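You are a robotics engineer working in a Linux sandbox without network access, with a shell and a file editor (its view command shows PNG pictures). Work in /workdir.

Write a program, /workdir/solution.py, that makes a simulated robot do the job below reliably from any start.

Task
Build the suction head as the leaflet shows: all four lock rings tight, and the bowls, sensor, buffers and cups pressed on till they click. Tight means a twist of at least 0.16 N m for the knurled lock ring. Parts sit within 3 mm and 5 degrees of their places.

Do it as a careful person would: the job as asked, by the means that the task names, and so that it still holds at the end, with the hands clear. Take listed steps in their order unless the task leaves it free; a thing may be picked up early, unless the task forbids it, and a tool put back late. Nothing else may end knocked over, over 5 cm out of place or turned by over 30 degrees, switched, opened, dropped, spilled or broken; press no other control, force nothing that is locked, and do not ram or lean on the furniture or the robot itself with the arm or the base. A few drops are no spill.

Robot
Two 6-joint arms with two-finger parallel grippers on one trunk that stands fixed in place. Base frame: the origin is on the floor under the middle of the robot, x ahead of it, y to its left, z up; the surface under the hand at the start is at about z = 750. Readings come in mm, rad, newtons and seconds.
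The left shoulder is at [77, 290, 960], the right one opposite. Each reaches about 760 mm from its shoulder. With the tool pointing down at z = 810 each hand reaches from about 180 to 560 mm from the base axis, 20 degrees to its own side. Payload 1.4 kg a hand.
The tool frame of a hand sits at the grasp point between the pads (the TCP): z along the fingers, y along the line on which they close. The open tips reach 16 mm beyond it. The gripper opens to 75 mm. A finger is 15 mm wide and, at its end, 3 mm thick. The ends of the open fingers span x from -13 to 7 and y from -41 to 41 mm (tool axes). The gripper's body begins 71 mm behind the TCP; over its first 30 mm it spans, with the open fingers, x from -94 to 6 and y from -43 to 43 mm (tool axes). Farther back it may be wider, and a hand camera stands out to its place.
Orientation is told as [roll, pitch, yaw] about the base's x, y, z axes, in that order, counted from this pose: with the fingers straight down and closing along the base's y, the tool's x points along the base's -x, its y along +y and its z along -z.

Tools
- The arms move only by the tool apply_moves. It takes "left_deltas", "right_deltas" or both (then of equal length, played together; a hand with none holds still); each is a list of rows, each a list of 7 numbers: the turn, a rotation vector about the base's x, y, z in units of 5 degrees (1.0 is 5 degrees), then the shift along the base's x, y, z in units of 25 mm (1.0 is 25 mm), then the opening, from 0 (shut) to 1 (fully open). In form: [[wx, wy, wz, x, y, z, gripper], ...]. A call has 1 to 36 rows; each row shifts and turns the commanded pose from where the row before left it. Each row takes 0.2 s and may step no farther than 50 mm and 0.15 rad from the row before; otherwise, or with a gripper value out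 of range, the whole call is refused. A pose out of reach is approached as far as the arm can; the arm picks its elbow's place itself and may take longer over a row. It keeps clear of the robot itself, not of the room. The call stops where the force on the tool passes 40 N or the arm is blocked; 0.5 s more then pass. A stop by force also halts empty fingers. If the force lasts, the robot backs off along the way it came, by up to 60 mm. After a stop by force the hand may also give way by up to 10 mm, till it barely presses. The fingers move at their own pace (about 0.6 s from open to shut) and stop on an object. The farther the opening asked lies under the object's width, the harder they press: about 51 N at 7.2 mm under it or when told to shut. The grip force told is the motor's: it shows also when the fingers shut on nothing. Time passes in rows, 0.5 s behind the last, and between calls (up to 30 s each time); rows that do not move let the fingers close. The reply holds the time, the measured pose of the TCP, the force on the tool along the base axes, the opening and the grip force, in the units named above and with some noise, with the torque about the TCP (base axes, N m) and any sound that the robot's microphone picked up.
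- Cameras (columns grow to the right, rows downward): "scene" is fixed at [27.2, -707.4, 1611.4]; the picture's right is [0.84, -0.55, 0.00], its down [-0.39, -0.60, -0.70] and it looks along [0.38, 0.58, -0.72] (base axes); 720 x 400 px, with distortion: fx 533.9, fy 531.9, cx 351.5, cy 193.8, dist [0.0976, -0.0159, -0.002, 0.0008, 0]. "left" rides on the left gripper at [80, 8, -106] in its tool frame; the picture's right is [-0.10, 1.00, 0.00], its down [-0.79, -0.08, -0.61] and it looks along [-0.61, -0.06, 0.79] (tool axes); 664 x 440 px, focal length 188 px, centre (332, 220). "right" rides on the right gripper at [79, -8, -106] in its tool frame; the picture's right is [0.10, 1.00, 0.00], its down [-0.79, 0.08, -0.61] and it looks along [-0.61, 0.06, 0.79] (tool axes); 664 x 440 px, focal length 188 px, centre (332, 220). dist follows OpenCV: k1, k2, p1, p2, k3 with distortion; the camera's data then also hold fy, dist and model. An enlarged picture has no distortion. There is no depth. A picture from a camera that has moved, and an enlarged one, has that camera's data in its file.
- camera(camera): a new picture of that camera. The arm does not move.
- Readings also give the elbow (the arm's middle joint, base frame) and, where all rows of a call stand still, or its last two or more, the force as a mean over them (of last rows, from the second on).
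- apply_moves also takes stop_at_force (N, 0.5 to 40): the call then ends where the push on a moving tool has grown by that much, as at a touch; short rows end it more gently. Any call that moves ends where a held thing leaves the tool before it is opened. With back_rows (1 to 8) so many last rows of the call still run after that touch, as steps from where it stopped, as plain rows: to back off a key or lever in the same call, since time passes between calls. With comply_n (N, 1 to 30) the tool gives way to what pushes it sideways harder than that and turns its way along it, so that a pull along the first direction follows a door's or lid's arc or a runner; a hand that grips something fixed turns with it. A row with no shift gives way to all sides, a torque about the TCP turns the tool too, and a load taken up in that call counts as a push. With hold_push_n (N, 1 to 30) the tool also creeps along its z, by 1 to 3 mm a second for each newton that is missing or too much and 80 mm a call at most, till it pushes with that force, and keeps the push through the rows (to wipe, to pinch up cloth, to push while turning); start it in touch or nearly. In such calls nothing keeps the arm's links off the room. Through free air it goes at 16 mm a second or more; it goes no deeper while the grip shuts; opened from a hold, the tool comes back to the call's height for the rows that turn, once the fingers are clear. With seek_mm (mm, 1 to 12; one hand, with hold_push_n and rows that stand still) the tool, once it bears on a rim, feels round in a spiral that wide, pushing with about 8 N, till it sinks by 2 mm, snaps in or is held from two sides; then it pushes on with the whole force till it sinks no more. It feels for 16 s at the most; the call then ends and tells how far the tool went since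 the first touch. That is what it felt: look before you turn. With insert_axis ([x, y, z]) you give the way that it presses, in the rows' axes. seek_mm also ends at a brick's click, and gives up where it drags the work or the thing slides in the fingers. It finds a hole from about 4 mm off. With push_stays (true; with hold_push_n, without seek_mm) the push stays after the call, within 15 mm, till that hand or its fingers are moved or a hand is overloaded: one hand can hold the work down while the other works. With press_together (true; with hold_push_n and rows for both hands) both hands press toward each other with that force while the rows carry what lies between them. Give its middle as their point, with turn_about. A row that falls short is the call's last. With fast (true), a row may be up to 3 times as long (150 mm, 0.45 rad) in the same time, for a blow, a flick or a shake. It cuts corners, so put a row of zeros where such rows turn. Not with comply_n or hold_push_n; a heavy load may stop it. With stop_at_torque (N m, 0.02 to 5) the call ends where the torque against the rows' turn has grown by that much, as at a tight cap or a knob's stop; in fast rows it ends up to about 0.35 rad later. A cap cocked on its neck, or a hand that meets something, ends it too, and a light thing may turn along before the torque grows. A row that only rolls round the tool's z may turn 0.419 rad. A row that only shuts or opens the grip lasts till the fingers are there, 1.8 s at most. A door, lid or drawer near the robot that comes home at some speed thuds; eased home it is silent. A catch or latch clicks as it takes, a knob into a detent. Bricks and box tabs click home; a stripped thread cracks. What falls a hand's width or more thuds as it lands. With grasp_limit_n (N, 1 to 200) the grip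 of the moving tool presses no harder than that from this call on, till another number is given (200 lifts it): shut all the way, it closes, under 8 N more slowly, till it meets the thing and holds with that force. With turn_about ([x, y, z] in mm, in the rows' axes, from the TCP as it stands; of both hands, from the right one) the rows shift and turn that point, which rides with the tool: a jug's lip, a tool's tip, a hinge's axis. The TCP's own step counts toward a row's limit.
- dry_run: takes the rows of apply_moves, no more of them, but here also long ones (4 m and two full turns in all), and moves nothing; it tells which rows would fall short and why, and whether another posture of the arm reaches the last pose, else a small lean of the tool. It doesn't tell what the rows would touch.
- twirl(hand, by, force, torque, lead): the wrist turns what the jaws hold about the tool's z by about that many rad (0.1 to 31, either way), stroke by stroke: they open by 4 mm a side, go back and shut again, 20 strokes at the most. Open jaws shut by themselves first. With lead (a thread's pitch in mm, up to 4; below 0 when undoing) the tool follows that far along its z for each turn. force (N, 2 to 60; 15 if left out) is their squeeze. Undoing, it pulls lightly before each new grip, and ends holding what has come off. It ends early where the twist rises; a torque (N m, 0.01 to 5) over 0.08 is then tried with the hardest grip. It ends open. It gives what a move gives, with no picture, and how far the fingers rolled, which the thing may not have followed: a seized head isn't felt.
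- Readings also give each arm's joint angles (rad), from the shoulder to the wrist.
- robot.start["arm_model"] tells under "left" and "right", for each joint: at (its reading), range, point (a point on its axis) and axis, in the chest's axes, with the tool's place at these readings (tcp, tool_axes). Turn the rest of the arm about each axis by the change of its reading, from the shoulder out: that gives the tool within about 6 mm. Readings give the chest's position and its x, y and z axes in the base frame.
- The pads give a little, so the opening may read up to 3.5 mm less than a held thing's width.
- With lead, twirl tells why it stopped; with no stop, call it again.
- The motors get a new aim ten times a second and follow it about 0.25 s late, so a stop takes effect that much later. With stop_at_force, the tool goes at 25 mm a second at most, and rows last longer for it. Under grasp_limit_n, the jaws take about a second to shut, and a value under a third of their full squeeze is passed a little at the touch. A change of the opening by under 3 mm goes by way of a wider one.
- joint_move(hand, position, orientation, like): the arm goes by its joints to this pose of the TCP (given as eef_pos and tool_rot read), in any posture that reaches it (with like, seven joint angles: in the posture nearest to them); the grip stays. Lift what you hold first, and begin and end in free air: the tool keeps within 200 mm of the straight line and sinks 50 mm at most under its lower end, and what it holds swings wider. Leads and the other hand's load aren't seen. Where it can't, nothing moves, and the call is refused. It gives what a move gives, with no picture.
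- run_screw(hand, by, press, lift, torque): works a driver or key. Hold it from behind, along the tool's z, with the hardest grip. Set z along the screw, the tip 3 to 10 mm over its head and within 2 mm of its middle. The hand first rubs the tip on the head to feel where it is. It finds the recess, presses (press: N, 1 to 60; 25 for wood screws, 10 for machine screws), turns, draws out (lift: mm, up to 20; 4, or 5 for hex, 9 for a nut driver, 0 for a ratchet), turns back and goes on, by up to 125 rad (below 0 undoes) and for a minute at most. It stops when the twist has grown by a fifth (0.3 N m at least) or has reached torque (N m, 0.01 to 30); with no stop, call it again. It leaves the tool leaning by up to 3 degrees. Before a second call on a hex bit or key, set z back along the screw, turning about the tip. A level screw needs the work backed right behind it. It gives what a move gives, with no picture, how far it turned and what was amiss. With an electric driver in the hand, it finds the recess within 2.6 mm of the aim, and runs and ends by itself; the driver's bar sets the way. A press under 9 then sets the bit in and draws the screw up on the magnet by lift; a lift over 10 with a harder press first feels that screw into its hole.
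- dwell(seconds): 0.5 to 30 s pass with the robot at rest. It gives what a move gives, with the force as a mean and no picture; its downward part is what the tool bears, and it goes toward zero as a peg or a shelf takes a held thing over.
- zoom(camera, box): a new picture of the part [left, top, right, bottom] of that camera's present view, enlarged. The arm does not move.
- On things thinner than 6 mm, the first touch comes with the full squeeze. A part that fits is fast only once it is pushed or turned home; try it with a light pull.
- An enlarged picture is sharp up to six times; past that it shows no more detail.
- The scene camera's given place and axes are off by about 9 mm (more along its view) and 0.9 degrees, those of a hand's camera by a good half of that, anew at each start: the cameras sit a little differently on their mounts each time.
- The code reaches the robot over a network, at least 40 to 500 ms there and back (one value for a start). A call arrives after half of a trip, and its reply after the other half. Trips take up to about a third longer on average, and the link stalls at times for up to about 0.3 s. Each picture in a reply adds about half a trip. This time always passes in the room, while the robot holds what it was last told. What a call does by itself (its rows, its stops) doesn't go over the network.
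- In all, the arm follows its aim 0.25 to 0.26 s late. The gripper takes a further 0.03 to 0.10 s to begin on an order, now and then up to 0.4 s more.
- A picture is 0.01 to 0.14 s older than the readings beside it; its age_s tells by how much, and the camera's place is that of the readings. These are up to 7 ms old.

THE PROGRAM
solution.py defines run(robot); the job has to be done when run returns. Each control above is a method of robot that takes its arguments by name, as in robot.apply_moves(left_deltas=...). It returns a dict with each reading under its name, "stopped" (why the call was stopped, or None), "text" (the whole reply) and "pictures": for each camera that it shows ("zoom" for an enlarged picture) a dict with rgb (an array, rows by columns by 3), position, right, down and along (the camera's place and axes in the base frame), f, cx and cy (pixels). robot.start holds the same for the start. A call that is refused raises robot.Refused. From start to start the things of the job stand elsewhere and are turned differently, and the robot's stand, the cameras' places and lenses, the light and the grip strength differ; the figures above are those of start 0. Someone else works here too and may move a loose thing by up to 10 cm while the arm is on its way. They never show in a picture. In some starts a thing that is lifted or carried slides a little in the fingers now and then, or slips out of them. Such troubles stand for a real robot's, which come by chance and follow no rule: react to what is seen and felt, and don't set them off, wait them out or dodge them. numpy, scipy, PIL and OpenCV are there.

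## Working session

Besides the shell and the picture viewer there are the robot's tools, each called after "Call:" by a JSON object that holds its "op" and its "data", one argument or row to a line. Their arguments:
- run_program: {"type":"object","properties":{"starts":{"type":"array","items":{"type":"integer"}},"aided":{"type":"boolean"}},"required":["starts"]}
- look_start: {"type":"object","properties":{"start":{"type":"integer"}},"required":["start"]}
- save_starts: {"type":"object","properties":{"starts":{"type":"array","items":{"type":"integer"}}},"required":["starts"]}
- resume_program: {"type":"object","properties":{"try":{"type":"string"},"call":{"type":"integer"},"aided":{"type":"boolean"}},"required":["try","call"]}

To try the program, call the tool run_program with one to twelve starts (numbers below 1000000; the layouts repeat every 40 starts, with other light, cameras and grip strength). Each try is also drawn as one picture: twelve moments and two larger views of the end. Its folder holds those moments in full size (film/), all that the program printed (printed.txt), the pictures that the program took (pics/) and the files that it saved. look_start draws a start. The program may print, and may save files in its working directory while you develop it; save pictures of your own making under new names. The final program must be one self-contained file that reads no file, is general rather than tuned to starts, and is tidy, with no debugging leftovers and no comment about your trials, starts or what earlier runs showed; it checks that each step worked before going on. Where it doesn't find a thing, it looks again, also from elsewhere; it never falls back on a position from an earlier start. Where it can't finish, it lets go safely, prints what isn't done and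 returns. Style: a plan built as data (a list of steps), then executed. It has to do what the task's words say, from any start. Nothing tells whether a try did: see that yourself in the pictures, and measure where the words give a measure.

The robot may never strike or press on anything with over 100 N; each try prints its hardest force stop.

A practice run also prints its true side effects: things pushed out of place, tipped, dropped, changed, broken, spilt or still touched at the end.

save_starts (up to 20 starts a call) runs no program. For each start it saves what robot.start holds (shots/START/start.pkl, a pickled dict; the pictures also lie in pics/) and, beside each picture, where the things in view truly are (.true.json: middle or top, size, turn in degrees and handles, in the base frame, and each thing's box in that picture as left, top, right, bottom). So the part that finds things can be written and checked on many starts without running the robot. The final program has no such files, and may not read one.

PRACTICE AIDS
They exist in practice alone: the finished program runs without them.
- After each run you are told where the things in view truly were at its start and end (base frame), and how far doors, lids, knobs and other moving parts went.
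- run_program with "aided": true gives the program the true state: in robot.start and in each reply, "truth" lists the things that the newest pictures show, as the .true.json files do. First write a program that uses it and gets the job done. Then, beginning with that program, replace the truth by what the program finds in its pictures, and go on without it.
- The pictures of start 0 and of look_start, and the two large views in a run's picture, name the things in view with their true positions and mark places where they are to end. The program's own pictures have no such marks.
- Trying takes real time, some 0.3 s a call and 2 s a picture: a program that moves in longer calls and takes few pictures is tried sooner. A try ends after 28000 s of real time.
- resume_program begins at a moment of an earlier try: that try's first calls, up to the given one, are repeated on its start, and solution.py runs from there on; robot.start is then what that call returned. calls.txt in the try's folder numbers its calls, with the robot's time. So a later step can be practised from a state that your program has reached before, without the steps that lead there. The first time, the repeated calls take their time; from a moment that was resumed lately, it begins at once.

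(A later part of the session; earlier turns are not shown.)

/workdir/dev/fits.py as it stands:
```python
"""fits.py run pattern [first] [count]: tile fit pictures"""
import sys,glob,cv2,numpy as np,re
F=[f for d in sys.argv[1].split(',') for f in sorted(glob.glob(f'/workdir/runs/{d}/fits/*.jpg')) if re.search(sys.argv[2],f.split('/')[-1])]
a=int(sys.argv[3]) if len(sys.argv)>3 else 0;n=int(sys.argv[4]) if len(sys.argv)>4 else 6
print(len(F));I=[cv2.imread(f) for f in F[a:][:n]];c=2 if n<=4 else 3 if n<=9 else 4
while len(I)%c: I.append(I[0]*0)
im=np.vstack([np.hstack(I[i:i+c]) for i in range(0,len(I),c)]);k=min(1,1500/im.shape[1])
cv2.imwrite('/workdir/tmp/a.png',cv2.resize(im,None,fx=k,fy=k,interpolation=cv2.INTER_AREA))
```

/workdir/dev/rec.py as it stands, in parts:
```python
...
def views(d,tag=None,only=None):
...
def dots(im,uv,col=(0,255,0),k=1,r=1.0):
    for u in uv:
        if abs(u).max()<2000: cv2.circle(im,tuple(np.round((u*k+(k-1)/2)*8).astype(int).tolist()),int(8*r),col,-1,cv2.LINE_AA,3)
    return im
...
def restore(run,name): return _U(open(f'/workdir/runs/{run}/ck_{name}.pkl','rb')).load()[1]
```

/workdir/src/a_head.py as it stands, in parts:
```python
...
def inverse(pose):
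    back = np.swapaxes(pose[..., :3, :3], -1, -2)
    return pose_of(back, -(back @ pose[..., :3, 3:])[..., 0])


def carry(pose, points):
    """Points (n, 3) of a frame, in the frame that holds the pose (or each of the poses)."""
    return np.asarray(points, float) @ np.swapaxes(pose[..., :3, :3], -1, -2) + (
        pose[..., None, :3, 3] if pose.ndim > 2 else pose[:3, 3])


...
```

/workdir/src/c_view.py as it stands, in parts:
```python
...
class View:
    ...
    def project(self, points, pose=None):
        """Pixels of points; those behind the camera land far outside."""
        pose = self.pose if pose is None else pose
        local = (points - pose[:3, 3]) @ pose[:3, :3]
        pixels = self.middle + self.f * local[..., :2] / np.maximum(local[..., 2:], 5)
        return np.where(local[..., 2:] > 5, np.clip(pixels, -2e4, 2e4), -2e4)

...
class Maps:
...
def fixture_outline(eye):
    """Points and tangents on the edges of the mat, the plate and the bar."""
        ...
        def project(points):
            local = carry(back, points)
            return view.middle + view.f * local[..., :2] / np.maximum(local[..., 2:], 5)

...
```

```bash
cd /workdir/runs; awk '{if($2>m)m=$2} END{print "max mem",m}' ../tmp/mem.log; for s in 2 10 17 18 19; do echo "=== $s"; sed '/STEP 0/q' 021_start$s/dev.txt | grep "found\|guess" | grep -v "True$" | grep "found ring\|found spr\|guess.*0\.[4-9][0-9]* .$\|found cup" | cut -c1-110; done; for s in 11 14 18 7; do echo "=== $s"; grep "STEP\|NOT IN\|SLID\|SHORT\|^press\|^slip\|^pick\|pushed\|height\|inspect" 021_start$s/dev.txt | cut -c1-150; done
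```

```text
max mem 1760
=== 2
  guess cup [-219.76 -225.91    3.38] [-0.97  0.11  0.24] 0.72 2
  found spring [-213.15  234.02    1.  ] [0. 0. 1.] False
  found ring [-213.43  363.78   -4.5 ] [0. 0. 1.] False
  found cup [-219.76 -225.91    3.38] [-0.97  0.11  0.24] False
=== 10
  found spring [ -2.92 438.84   1.  ] [0. 0. 1.] False
  found ring [-213.42  325.44   -4.5 ] [0. 0. 1.] False
  found ring [-212.22  223.47    4.  ] [0. 0. 1.] False
  found spring [-144.2   410.46    1.  ] [0. 0. 1.] False
=== 17
  guess spring [-215.42   80.99   -4.53] [-1.   -0.04 -0.03] 0.83 3
  guess spring [-217.15   81.43   -4.2 ] [ 1.   -0.05 -0.06] 0.69 3
  found spring [-187.21  129.06   13.  ] [0. 0. 1.] False
  found cup [-189.98 -123.86   18.  ] [0. 0. 1.] False
  found ring [-122.09  437.17   -4.5 ] [0. 0. 1.] False
  found ring [-218.02  -32.7    -4.5 ] [0. 0. 1.] False
  found spring [-215.42   80.99   -4.53] [-1.   -0.04 -0.03] False
=== 18
  guess spring [-225.52  362.2    -4.16] [-0.99  0.12 -0.06] 0.65 1
  guess spring [-225.39  362.21   -3.6 ] [-0.99  0.09 -0.11] 0.65 1
  guess cup [-221.54 -109.22    3.38] [-0.97  0.01  0.24] 0.64 2
  guess cup [-221.47 -109.33    3.46] [-0.97  0.01  0.23] 0.63 2
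  guess spring [-230.57  364.39    1.72] [0.02 0.14 0.99] 0.58 1
  guess spring [-67.37 417.34   2.21] [-0.04  0.52 -0.85] 0.56 2
  found spring [-123.05  -23.86   13.  ] [0. 0. 1.] False
  found cup [  85.14 -357.99   18.  ] [0. 0. 1.] False
  found cup [ 100.6  -225.86    6.  ] [0. 0. 1.] False
  found ring [-30.1  444.74  -4.5 ] [0. 0. 1.] False
  found ring [-152.78  422.15   -4.5 ] [0. 0. 1.] False
  found ring [-106.28  412.65    4.  ] [0. 0. 1.] False
  found spring [-65.41 412.51   1.  ] [0. 0. 1.] False
  found spring [-225.52  362.2    -4.16] [-0.99  0.12 -0.06] False
  found cup [-221.54 -109.22    3.38] [-0.97  0.01  0.24] False
=== 19
  guess cup [ 109.9  -261.26    2.8 ] [ 0.93 -0.27  0.27] 0.71 3
  guess cup [ 109.72 -261.67    3.38] [ 0.93 -0.27  0.24] 0.71 3
  guess cup [ 108.74 -262.05    4.53] [ 0.93 -0.26  0.25] 0.7 3
  guess cup [ 109.71 -261.57    3.38] [ 0.93 -0.27  0.24] 0.7 3
  found spring [-12.35 438.74   1.  ] [0. 0. 1.] False
  found cup [-141.7  -397.04   18.  ] [0. 0. 1.] False
  found ring [-114.16  429.87   -4.5 ] [0. 0. 1.] False
  found ring [-218.17  203.17   -4.5 ] [0. 0. 1.] False
  found cup [ 109.9  -261.26    2.8 ] [ 0.93 -0.27  0.27] False
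=== 11
STEP 0 press on the cup at (38.0, 95.0) t 51.7
  inspect cup 0.29 0.71 [-0.96 -0.02  0.29]
pick cup [-219.02  -68.3     2.05] [-0.96  0.    0.28] left tilt 60 cost 3.2 direct
  NOT IN 0
  NOT IN 0
  NOT IN 1.8
  NOT IN -1.8
  NOT IN 3.6
  NOT IN -3.6
press on the cup at (38.0, 95.0): the cup does not go into its place
  inspect cup 0.86 0.88 [-0.  0.  1.]
pick cup [-130.71 -141.6    18.03] [0. 0. 1.] right tilt 50 cost 0.9 direct
  pushed 10 [39.49 94.26 47.33] [-0.15  0.36  0.  ] False [1.1, 0.2, 1.9] [0.04, -0.04, -0.02] stopped in row 12 (right hand): the arm was blocked; th
  pushed 17 [39.43 94.23 41.94] [-0.15  0.26 -0.  ] True [-1.1, -1.8, 3.0] [-0.12, 0.08, -0.06] stopped in row 12 (right hand): the arm was blocked; t
  height cup 0.75 0.59 [38.07 94.87 42.64]
=== 14
STEP 0 slip on the spring at (38.0, 95.0) t 55.7
  inspect spring 0.39 0.89 [ 0.05 -1.   -0.  ]
pick spring [-101.95  419.58   -4.29] [-0.03  1.   -0.  ] left tilt 60 cost 6.6 direct
slip on the spring at (38.0, 95.0): the spring is not between the fingers
  inspect spring 0.0 0.02 [-0.99 -0.09  0.08]
slip on the spring at (38.0, 95.0): the spring is gone from its place
  inspect spring 0.42 0.87 [ 0.05  1.   -0.06]
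pick spring [-42.34 490.67  -3.57] [-0.01 -1.    0.06] left tilt -80 cost 6.1 [   0.      1.      0.   -132.    357.      7.15]
  inspect spring 0.34 0.91 [-0.01 -1.    0.01]
pick spring [-135.12  370.39    7.45] [ 0.01  1.   -0.01] left tilt 60 cost 6.6 direct
  height spring 0.86 0.61 [37.89 94.89 -0.54]
STEP 1 press on the cup at (38.0, -95.0) t 247.0
  inspect cup 0.31 0.69 [-0.96 -0.04  0.27]
pick cup [-220.24 -100.83    2.35] [-0.96 -0.04  0.27] left tilt 60 cost 3.0 direct
  pushed 10 [ 39.35 -95.25  46.65] [0.04 0.04 0.11] False [-0.3, -0.8, 1.8] [0.03, 0.05, 0.08] stopped in row 12 (left hand): the arm was blocked; the
  pushed 17 [ 38.82 -95.26  40.5 ] [-0.45 -0.57 -0.14] True [-7.4, 5.6, 0.6] [0.04, 0.02, 0.05] stopped in row 12 (left hand): the arm was blocked; th
  height cup 0.61 0.74 [ 38.16 -94.86  42.24]
=== 18
STEP 0 slip on the spring at (38.0, 95.0) t 66.8
  inspect spring 0.32 0.84 [-0.97  0.18  0.14]
pick spring [-224.72  360.52   -2.73] [-0.97  0.2   0.14] left tilt -90 cost 5.5 [   0.      1.      0.   -170.    357.      7.15]
slip on the spring at (38.0, 95.0): the spring is not between the fingers
  inspect spring 0.33 0.87 [-0.98  0.18 -0.01]
pick spring [-225.99  361.64   -4.04] [ 0.99 -0.13  0.01] left tilt 90 cost 8.7 [  -0.     -1.      0.   -170.    383.      7.15]
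slip on the spring at (38.0, 95.0): the spring is not between the fingers
  inspect spring 0.34 0.89 [ 0.98 -0.18  0.  ]
pick spring [-225.86  361.78   -4.36] [ 0.99 -0.12  0.02] left tilt 90 cost 12.2 [  -0.     -1.      0.   -170.    383.      7.15]
slip on the spring at (38.0, 95.0): the spring is not between the fingers
  inspect spring 0.33 0.88 [ 0.99 -0.16  0.02]
pick spring [-226.15  362.19   -4.16] [ 0.99 -0.11  0.04] left tilt 80 cost 15.3 [  -0.     -1.      0.   -170.    383.      7.15]
  inspect spring 0.42 0.89 [-0.03 -1.   -0.  ]
pick spring [-169.59  368.78    6.39] [-0.01  1.    0.02] left tilt -50 cost 8.5 direct
  NOT IN 0
  NOT IN 0
  NOT IN 1.8
  NOT IN -1.8
  NOT IN 3.6
  NOT IN -3.6
slip on the spring at (38.0, 95.0): the spring does not go into its place
  inspect spring 0.33 0.91 [-0.71 -0.7  -0.02]
pick spring [-52.67 187.05   6.75] [-0.7  -0.71 -0.03] right tilt -50 cost 8.3 direct
  height spring 0.81 0.73 [37.93 94.92 -0.72]
STEP 1 press on the cup at (38.0, -95.0) t 432.1
  inspect cup 0.19 0.7 [-0.97  0.02  0.23]
pick cup [-222.64 -109.49    3.37] [-0.97  0.02  0.25] right tilt -90 cost 7.5 [  -0.97    0.      0.26   37.39 -185.     10.26]
  inspect cup 0.23 0.88 [-0.96 -0.04  0.28]
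pick cup [  24.35 -185.87   15.02] [-0.96 -0.03  0.28] right tilt -40 cost 1.3 direct
  pushed 10 [ 37.66 -94.14  44.7 ] [0.93 0.22 0.03] False [0.4, 0.0, 9.8] [-0.06, 0.01, -0.01] 
  pushed 17 [ 37.02 -91.92  38.04] [ 1.56  0.89 -0.27] True [-1.7, -2.1, 15.6] [-0.1, -0.15, -0.04] 
  height cup 0.83 1.0 [ 38.02 -95.01  43.09]
=== 7
STEP 0 press on the sensor at (-34.0, 0.0) t 73.5
  inspect sensor 0.1 0.86 [ 0.72 -0.69  0.01]
pick sensor [-102.15 -230.87    9.38] [ 0.71 -0.7   0.01] right tilt 100 cost 9.7 [  -0.   -1.    0.  -18. -229.    9.]
  inspect sensor 0.1 0.86 [-0.   -1.    0.03]
pick sensor [ -16.86 -256.8     9.12] [ 0.01 -1.    0.01] right tilt 60 cost 4.0 direct
  pushed 10 [-36.09   0.46 -12.13] [1.34 1.46 0.37] False [1.4, -1.0, 10.6] [-0.17, -0.01, 0.05] 
  pushed 17 [-38.04  -0.67 -17.98] [0.24 1.74 0.47] True [2.8, -0.5, 11.8] [-0.43, -0.08, -0.02] 
  height sensor 0.79 0.84 [-34.01  -0.07 -13.83]
```

```bash
cd /workdir/dev && sed -n '/STEP 0/,/NOT IN/p' ../runs/021_start11/dev.txt | cut -c1-130 | grep -v land; grep "lower" ../runs/021_start11/dev.txt | head -7; python fits.py 021_start11 cup 0 9
```

```text
STEP 0 press on the cup at (38.0, 95.0) t 51.7
  inspect cup 0.29 0.71 [-0.96 -0.02  0.29]
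pick cup [-219.02  -68.3     2.05] [-0.96  0.    0.28] left tilt 60 cost 3.2 direct
  confirm cup 0.61 0.74 [-200.55  -68.58   -2.91] moved [ 1.17 -0.22 -0.  ]
  confirm cup 0.62 0.74 [-200.35  -68.7    -2.92] moved [ 0.19 -0.12 -0.01]
  at part [-0.78  1.65 -0.62]
  slipped 0.49 0.0 -0.5 
  hold 0.47 0.52 w 38.0 [ 0.13 -0.02  0.22 -0.04 -0.98 -0.  ]
  slipped 0.51 0.0 -1.0 
  hold 0.52 0.4 w 38.0 [ 0.04 -0.03  0.38 -0.08 -0.89  0.  ]
  over [-0.47 -0.12 12.69] [ 0.52 -0.02]
  slipped 0.63 0.0 -0.5 
  hold 0.63 0.39 w 38.0 [ 0.08 -0.04  0.3   0.41 -0.46  0.  ]
  over [ 0.5  -0.46  1.93] [0.44 0.09]
  lower [39.23 93.59 53.32] [-2.0, 0.7, 6.3] False
  NOT IN 0
  lower [39.23 93.59 53.32] [-2.0, 0.7, 6.3] False
  lower [39.86 93.61 54.56] [-1.9, 0.4, 5.6] False
  lower [42.47 92.8  55.7 ] [-0.6, 0.5, 4.8] False
  lower [38.81 94.04 54.49] [-3.6, 2.2, 4.0] False
  lower [44.61 91.74 55.89] [-1.2, 1.1, 3.5] False
  lower [39.47 95.56 55.27] [-1.6, 0.6, 4.2] False
  lower [-130.87 -145.35  -32.93] [0.1, -0.2, 2.7] False
27
```

View /workdir/tmp/a.png

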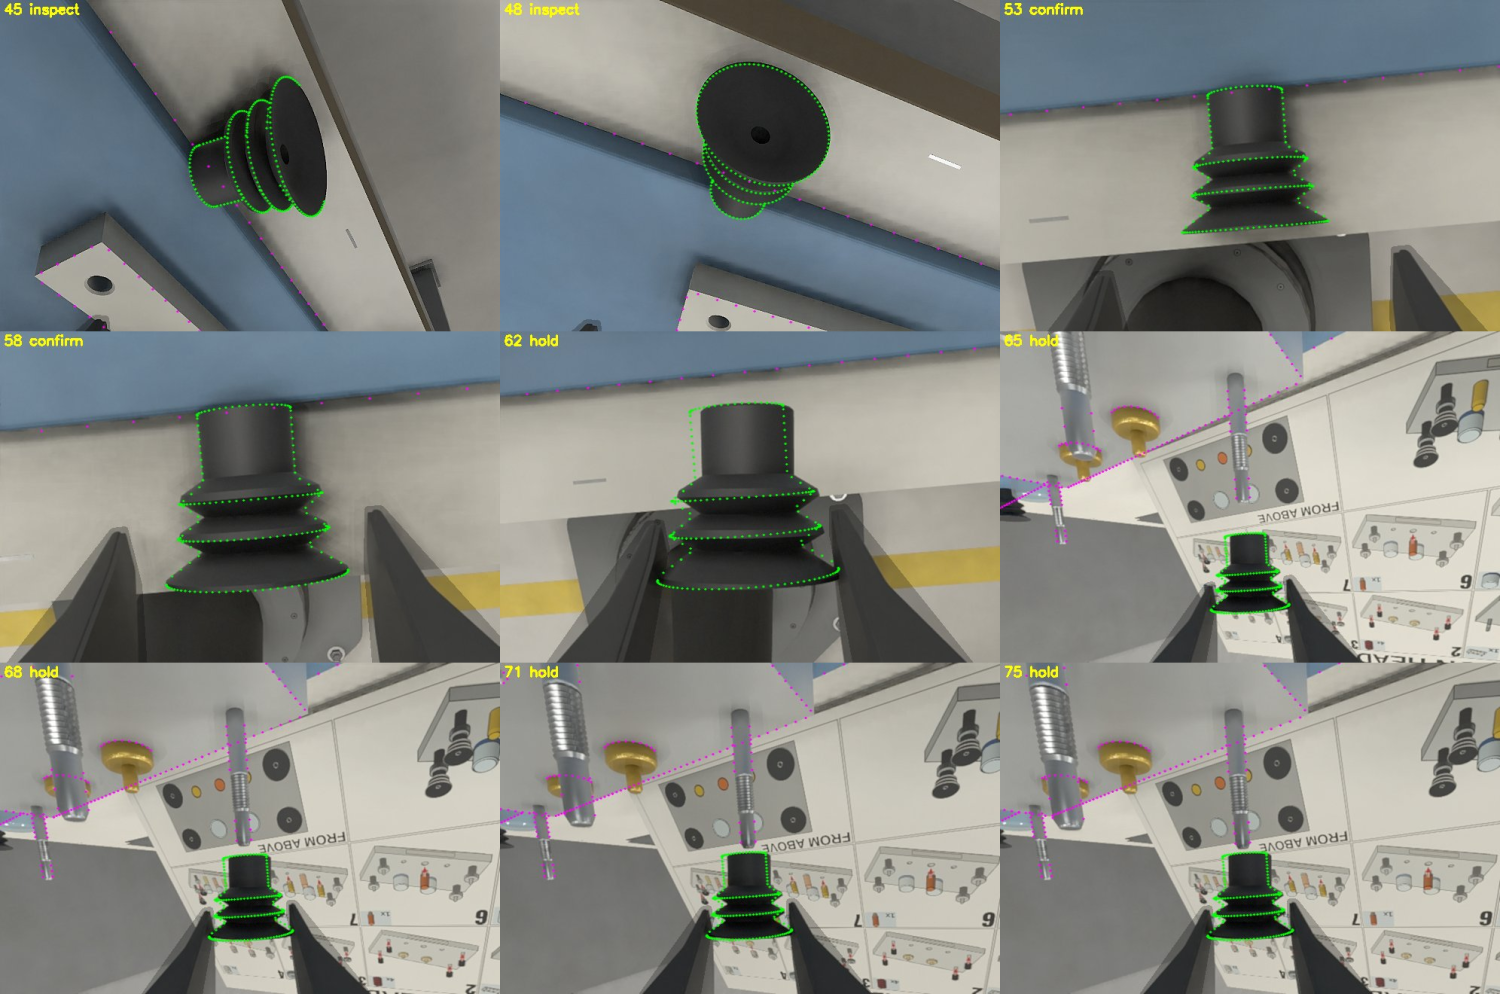

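```bash
cd /workdir/dev && sed -n '/STEP 0/,/TROUBLE/p' ../runs/021_start14/dev.txt | cut -c1-130 ; sed -n '/STEP 0/,/STEP 1/p' ../runs/021_start18/dev.txt | cut -c1-130 | grep -v "land\|guess\|patches\|inspect" | head -48; python - <<'E'
import cv2,glob,numpy as np
A=sorted(glob.glob('/workdir/runs/021_start14/fits/*spring*'))[:4]
B=sorted(glob.glob('/workdir/runs/021_start18/fits/*spring*'))
H=[f for f in B if 'hold' in f]
F=A+B[:4]+H[:1]+H[3:6]
I=[cv2.imread(f) for f in F]
im=np.vstack([np.hstack(I[i:i+4]) for i in range(0,12,4)]);cv2.imwrite('/workdir/tmp/a.png',cv2.resize(im,None,fx=.62,fy=.62,interpolation=cv2.INTER_AREA))
E
```

```text
STEP 0 slip on the spring at (38.0, 95.0) t 55.7
  inspect spring 0.39 0.89 [ 0.05 -1.   -0.  ]
pick spring [-101.95  419.58   -4.29] [-0.03  1.   -0.  ] left tilt 60 cost 6.6 direct
  confirm spring 0.81 0.47 [-101.41  406.82   -4.28] moved [ 0.2   0.23 -0.04]
  land [ 0.96 -1.26  1.17]
  land [-1.46 -1.92  0.25]
  land [0.25 0.84 1.63]
  confirm spring 0.02 0.0 [-101.41  406.82   -4.28] moved [0. 0. 0.]
slip on the spring at (38.0, 95.0): the spring is not between the fingers
TROUBLE 58
STEP 0 slip on the spring at (38.0, 95.0) t 66.8
pick spring [-224.72  360.52   -2.73] [-0.97  0.2   0.14] left tilt -90 cost 5.5 [   0.      1.      0.   -170.    357.      7.15]
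  confirm spring 0.87 0.35 [-213.55  358.53   -4.66] moved [-1.44  0.6  -0.15]
  confirm spring 0.23 0.19 [-214.25  358.92   -4.77] moved [-0.7   0.4  -0.11]
slip on the spring at (38.0, 95.0): the spring is not between the fingers
TROUBLE 56
pick spring [-225.99  361.64   -4.04] [ 0.99 -0.13  0.01] left tilt 90 cost 8.7 [  -0.     -1.      0.   -170.    383.      7.15]
  confirm spring 0.88 0.69 [-237.84  363.22   -4.18] moved [ 1.04 -0.08  0.03]
  confirm spring 0.0 0.0 [-237.84  363.22   -4.18] moved [0. 0. 0.]
slip on the spring at (38.0, 95.0): the spring is not between the fingers
TROUBLE 73
pick spring [-225.86  361.78   -4.36] [ 0.99 -0.12  0.02] left tilt 90 cost 12.2 [  -0.     -1.      0.   -170.    383.      7.15]
  confirm spring 0.88 0.7 [-238.1   363.46   -4.59] moved [ 0.66  0.08 -0.  ]
  confirm spring 0.0 0.0 [-238.1   363.46   -4.59] moved [0. 0. 0.]
slip on the spring at (38.0, 95.0): the spring is not between the fingers
TROUBLE 91
pick spring [-226.15  362.19   -4.16] [ 0.99 -0.11  0.04] left tilt 80 cost 15.3 [  -0.     -1.      0.   -170.    383.      7.15]
  confirm spring 0.88 0.58 [-239.04  363.93   -4.75] moved [ 0.01  0.31 -0.06]
  confirm spring 0.49 0.41 [-239.04  363.85   -4.81] moved [ 0.01 -0.08 -0.07]
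  at part [-2.23 -1.08  0.26]
  slipped 0.59 0.0 1.5 
  hold 0.53 0.28 w 12.7 [ 0.03 -0.07 -0.73  0.06  0.05 -0.  ]
  slipped 0.56 0.0 1.5 
  hold 0.59 0.26 w 12.7 [ 0.1  -0.08 -0.85  0.08  0.08 -0.  ]
  over [ 0.26  0.69 22.52] [  0.22 -57.  ]
  slipped 0.38 0.0 0.0 
  hold 0.36 0.16 w 12.6 [ 0.02 -0.06 -0.58  0.06  0.03 -0.  ]
  over [-0.34 -0.4   0.21] [  0.12 -57.  ]
  lower [-169.64  382.48  -23.8 ] [-1.0, 0.7, 6.3] False
  lower [-169.66  382.64  -23.77] [-0.8, 0.3, 4.6] False
pick spring [-169.59  368.78    6.39] [-0.01  1.    0.02] left tilt -50 cost 8.5 direct
  confirm spring 0.91 0.79 [-169.79  354.96    6.28] moved [-0.31 -0.83  0.18]
  confirm spring 0.92 0.68 [-169.71  355.11    6.08] moved [ 0.08  0.16 -0.2 ]
  at part [0.77 1.66 1.06]
  slipped 0.77 0.0 -0.5 
  hold 0.81 0.73 w 12.6 [ 0.23 -0.2  -0.66  0.16  0.06 -0.  ]
    view 144 False f 1025 share 0.02 chi 4 [-0.5  -0.63  0.15 -0.03  0.06 -0.05]
  slipped 0.75 0.0 0.0 
  hold 0.81 0.66 w 12.6 [ 0.35 -0.15 -0.71  0.11  0.11 -0.  ]
  over [ 2.33  0.4  21.19] [-0.96  0.22]
    view 146 False f 1025 share 0.43 chi 74 [-2.69  1.79 -1.03  0.15  0.39 -0.15]
  slipped 0.76 0.0 -0.5 
  hold 0.8 0.52 w 12.6 [ 0.32 -0.18 -0.73  0.06  0.24  0.  ]
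  over [-0.13  0.63 -2.13] [ 0.28 -0.07]
  lower [39.57 93.34 55.12] [-3.8, 1.0, 2.6] False
  NOT IN 0
  slipped 0.77 0.0 -0.5 
  hold 0.77 0.52 w 12.6 [ 0.35 -0.14 -0.71  0.08  0.28 -0.  ]
```

View /workdir/tmp/a.png

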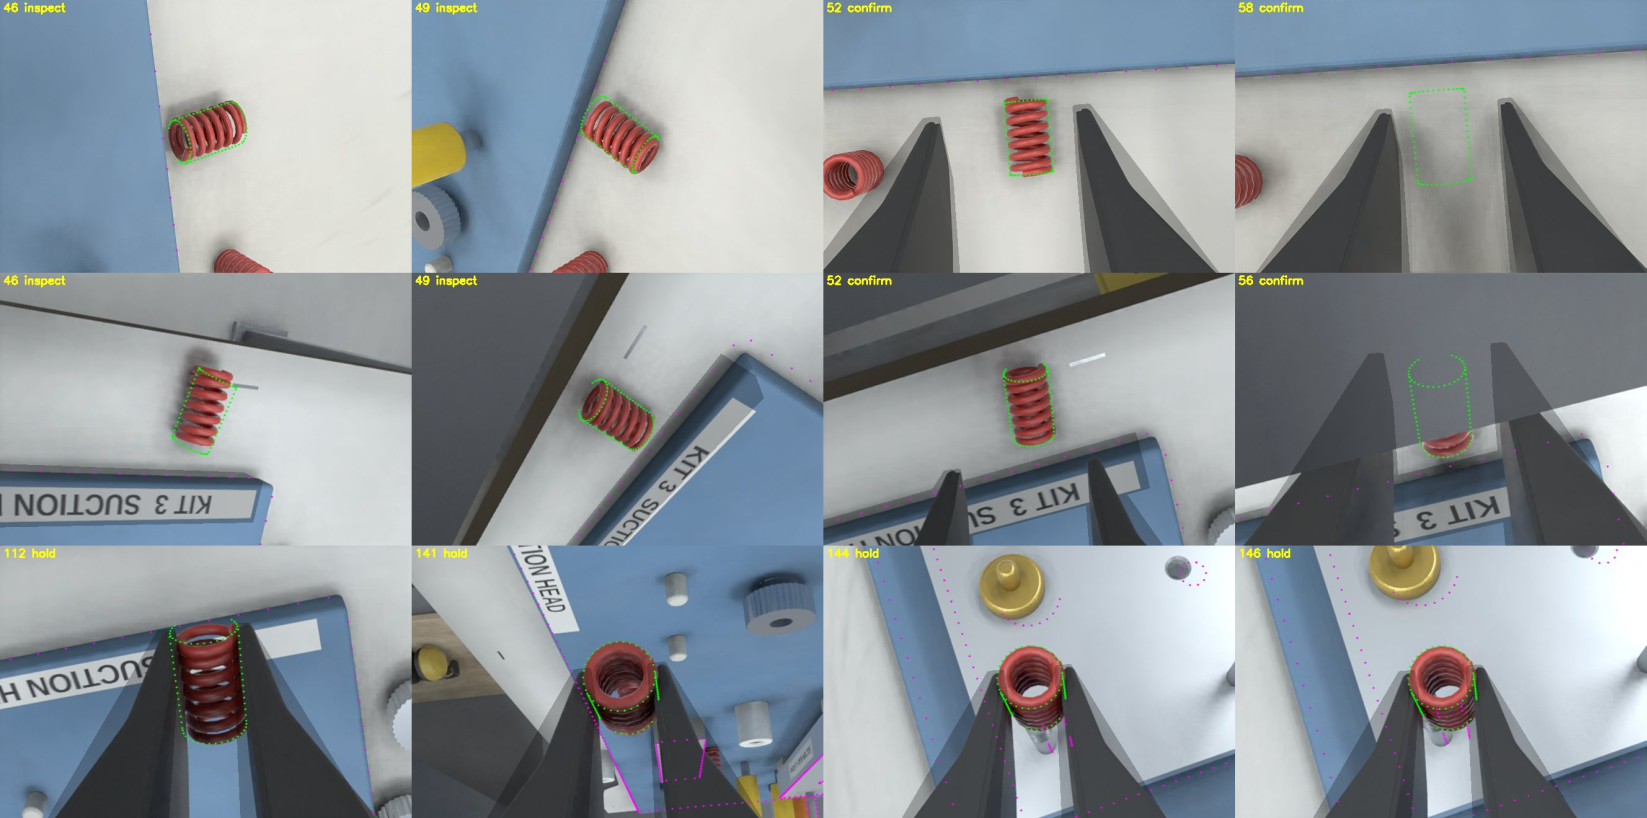

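```bash
cd /workdir/dev && cat > ov.py <<'E'
"""ov.py run n,n: views with the fixture and deck drawn"""
from rec import *
import sys
d=sys.argv[1];V=views(d,only=set(map(int,sys.argv[2].split(','))));b=restore(d,'0')[0];I=[]
for v in V:
    base=b.arms[v.hand=='right'].calibration.base
    print(v.n,v.located,v.hand,'eye',v.eye,'in base',carry(inverse(base),v.eye),'f %.0f'%v.f,v.reading)
    im=(np.clip(255*(v.rgb/255.)**.7,0,255)*(1-.3*(v.hidden[...,None]>0))).astype(np.uint8)[...,::-1].copy()
    I.append(dots(im,v.project(fixture_outline(v.eye)[0]),(255,0,255)))
while len(I)%2: I.append(I[0]*0)
cv2.imwrite('/workdir/tmp/a.png',np.vstack([np.hstack(I[i:i+2]) for i in range(0,len(I),2)]))
E
python ov.py 021_start18 56,73,143,146
```

```text
56 False left eye [-301.29  385.79  126.39] in base [172.11 242.57 891.47] f 925 [0.37 0.38 2.37 0.65 1.54 0.15]
73 False left eye [-312.27  382.78  114.37] in base [160.95 239.7  879.57] f 907 [0.38 0.28 2.48 0.49 1.56 0.21]
143 True left eye [ 39.14 136.06 269.08] in base [ 510.91  -11.67 1030.02] f 188 [0.36 1.24 0.58 1.29 0.69 1.7 ]
146 False left eye [ 40.53 135.44 245.94] in base [ 512.02  -12.29 1006.86] f 1025 [0.37 1.26 0.63 1.24 0.68 1.7 ]
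```

View /workdir/tmp/a.png

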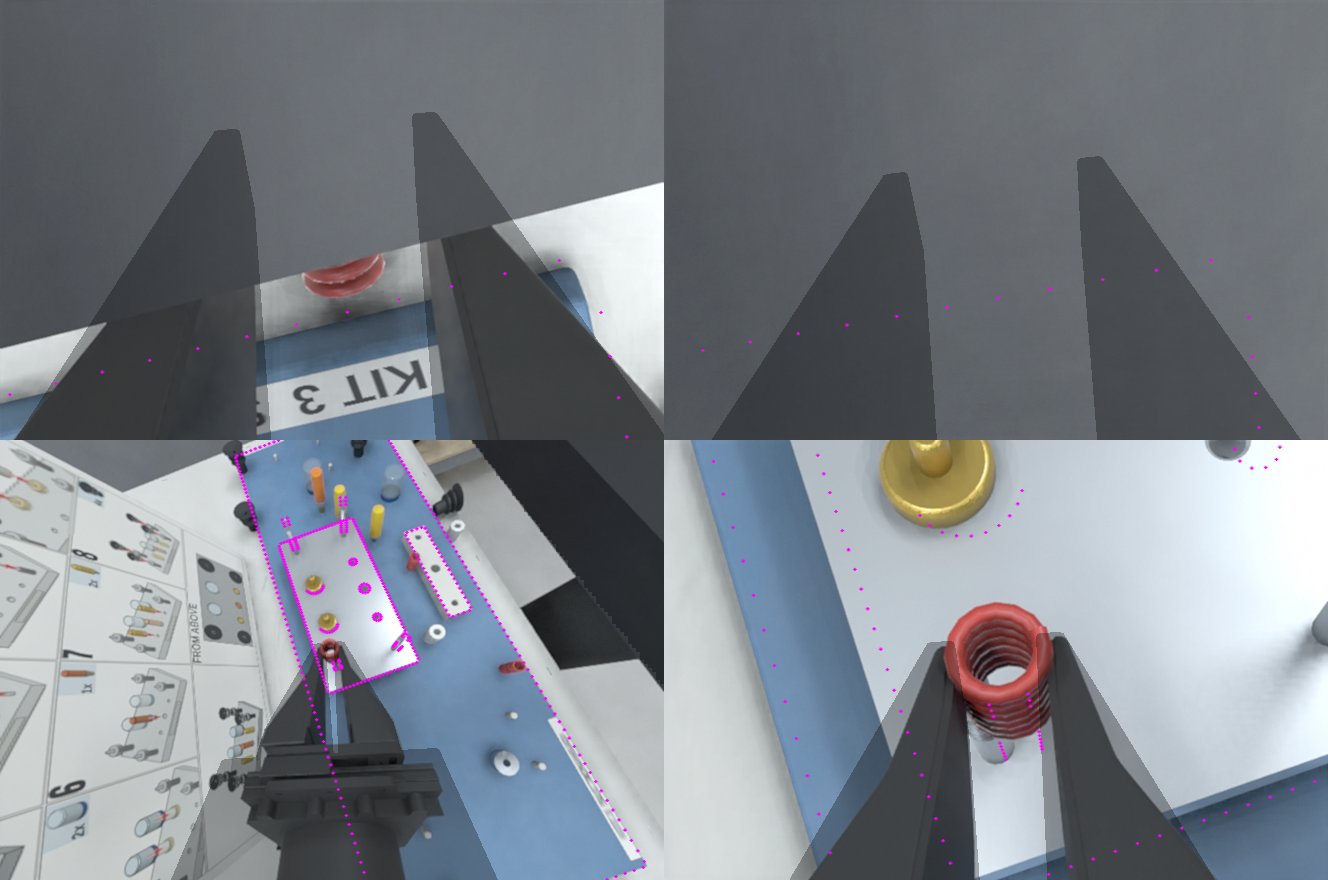

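```bash
cd /workdir && wc -l src/*.py && cat src/a_head.py src/b_model.py
```

```text
    99 src/a_head.py
    50 src/b_model.py
   395 src/c_view.py
   202 src/c_xshape.py
   202 src/d_chain.py
    78 src/e_room.py
   145 src/e_search.py
   299 src/f_arm.py
   205 src/g_bench.py
   129 src/h_grasp.py
   194 src/i_hands.py
   231 src/j_plan.py
  2229 total
"""Build the suction head as the leaflet shows.

All places are kept in the mat's frame: the origin lies on the mat under the
middle of the base plate, x points toward the leaflet, y to the left, z up.
Lengths are in mm, angles in rad.  Poses are 4 x 4 matrices.
"""
from dataclasses import dataclass
from functools import cache

import cv2
import numpy as np
from scipy.linalg import block_diag
from scipy.spatial.transform import Rotation

cv2.setNumThreads(1)

X, Y, Z = np.eye(3)
DEG = np.pi / 180
TOOL_DOWN = np.diag([-1.0, 1.0, -1.0])


class Trouble(Exception):
    """A step did not work and has to be tried anew; around a place, things may have moved."""

    def __init__(self, reason, place=None):
        super().__init__(reason)
        self.place = place


# ---------------------------------------------------------------- geometry

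def turn(vector):
    return Rotation.from_rotvec(np.reshape(vector, (-1, 3))).as_matrix().reshape(np.shape(vector) + (3,))


def turn_vector(matrix):
    return Rotation.from_matrix(matrix).as_rotvec()


def unit(v):
    return v / np.maximum(np.linalg.norm(v, axis=-1, keepdims=True), 1e-9)


def angle_between(a, b):
    return np.arccos(np.clip(np.sum(a * b, axis=-1), -1, 1))


def pose_of(rotation=np.eye(3), place=(0, 0, 0)):
    rotation, place = np.asarray(rotation, float), np.asarray(place, float)
    pose = np.zeros(np.broadcast_shapes(rotation.shape[:-2], place.shape[:-1]) + (4, 4))
    pose[..., :3, :3], pose[..., :3, 3], pose[..., 3, 3] = rotation, place, 1
    return pose


def inverse(pose):
    back = np.swapaxes(pose[..., :3, :3], -1, -2)
    return pose_of(back, -(back @ pose[..., :3, 3:])[..., 0])


def carry(pose, points):
    """Points (n, 3) of a frame, in the frame that holds the pose (or each of the poses)."""
    return np.asarray(points, float) @ np.swapaxes(pose[..., :3, :3], -1, -2) + (
        pose[..., None, :3, 3] if pose.ndim > 2 else pose[:3, 3])


def shifted(pose, shift):
    return pose_of(pose[..., :3, :3], pose[..., :3, 3] + shift)


def nudged(pose, step):
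    """The pose shifted by step[:3] and turned about its own origin by step[3:]."""
    return pose_of(turn(step[3:]) @ pose[:3, :3], pose[:3, 3] + step[:3])


def step_between(start, end):
    return np.r_[end[:3, 3] - start[:3, 3], turn_vector(end[:3, :3] @ start[:3, :3].T)]


def frame_along(axis):
    """A rotation whose z is the axis."""
    return frame_toward(axis, np.where(np.abs(axis[..., :1]) < 0.8, X, Y))


def frame_toward(axis, toward):
    """A rotation whose z is the axis and whose x leans to the given side."""
    side = unit(np.cross(axis, toward))
    return np.stack([np.cross(side, axis), side, np.broadcast_to(axis, side.shape)], -1)


def level(azimuth):
    """Level unit vectors at these azimuths."""
    return np.stack([np.cos(azimuth), np.sin(azimuth), np.zeros(np.shape(azimuth))], -1)


def camera_pose(shot):
    axes = np.column_stack([shot["right"], shot["down"], shot["along"]])
    return pose_of(Rotation.from_matrix(axes).as_matrix(), shot["position"])


# ---------------------------------------------------------------- the kit

MAT_HEIGHT = 762.0
TABLE_Z = -12.0
TABLE_FRONT = -246.0
PLATE_Z = 32.0
MAT = np.array([[-200.0, -400.0, TABLE_Z], [90.0, 400.0, 0.0]])
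PLATE = np.array([[-60.0, -120.0, PLATE_Z - 18], [60.0, 120.0, PLATE_Z]])
BAR = np.array([[-163.0, -76.0, 0.0], [-131.0, 76.0, 14.6]])
STEMS = [(38.0, 95.0), (38.0, -95.0), (-38.0, 95.0), (-38.0, -95.0)]
STEM_HEIGHT = 56.0
SEATS = [(30.0, 31.0), (30.0, -31.0)]
SENSOR_HOLE = (-34.0, 0.0)
BUFFER_HOLES = [(-34.0, 46.0), (-34.0, -46.0)]
BAR_HOLES = [(-147.0, 60.0), (-147.0, 0.0), (-147.0, -60.0)]
PINS = [(5.5, 363.5), (5.5, 307), (5.5, 251), (5.5, 195), (-147, 280), (-147, 220),
        (-75.5, -200), (-75.5, -276), (-75.5, -352), (14.5, -352)]
LABEL = np.array([[-202.0, 239.0, TABLE_Z], [-186.0, 392.0, 0.0]])
AREA = np.array([[-252.0, -480.0], [156.0, 528.0]])
PATCH = 24.0
SURE = 0.47
PITCH = 1.25
TWIST = 0.2
WRIST_FRICTION = 0.13
COUNTS = {"spring": 4, "ring": 4, "filter": 2, "bowl": 2, "sensor": 1, "buffer": 2, "cup": 4}
ROBOT_DECK = np.array([[-85.0, -430.0, 790.0], [162.0, 430.0, 858.0]])
SHOULDERS = [(60.0, 300.0, 850.0), (60.0, -300.0, 850.0)]
HAND_CORNERS = np.array([(x, y, z) for x in (-94, 6) for y in (-45, 45) for z in (-68, -110)])


def ground_height(points):
    """The height of the table, the mat, the bar or the plate under each point."""
    x, y = points[..., 0], points[..., 1]
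    height = np.full(x.shape, TABLE_Z)
    for low, high in (MAT, BAR, PLATE):
        height[(x > low[0]) & (x < high[0]) & (y > low[1]) & (y < high[1])] = high[2]
    return height


def on_open_mat(point, margin=16):
    return not ground_height(point + margin * level(np.arange(8) * np.pi / 4)).any()


def finger_corners(opening, side):
    """Corners of one finger's hull in the tool frame."""
    outline = [(7, 16, 3), (-9, 16, 3), (7, -10, 8), (-36, -10, 8), (7, -55, 23), (-84, -55, 23),
               (7, -71, 23), (-98, -62, 23), (-98, -71, 23)]
    return np.array([(x, side * (opening / 2 + y), z) for x, z, thick in outline for y in (0, thick)])
```

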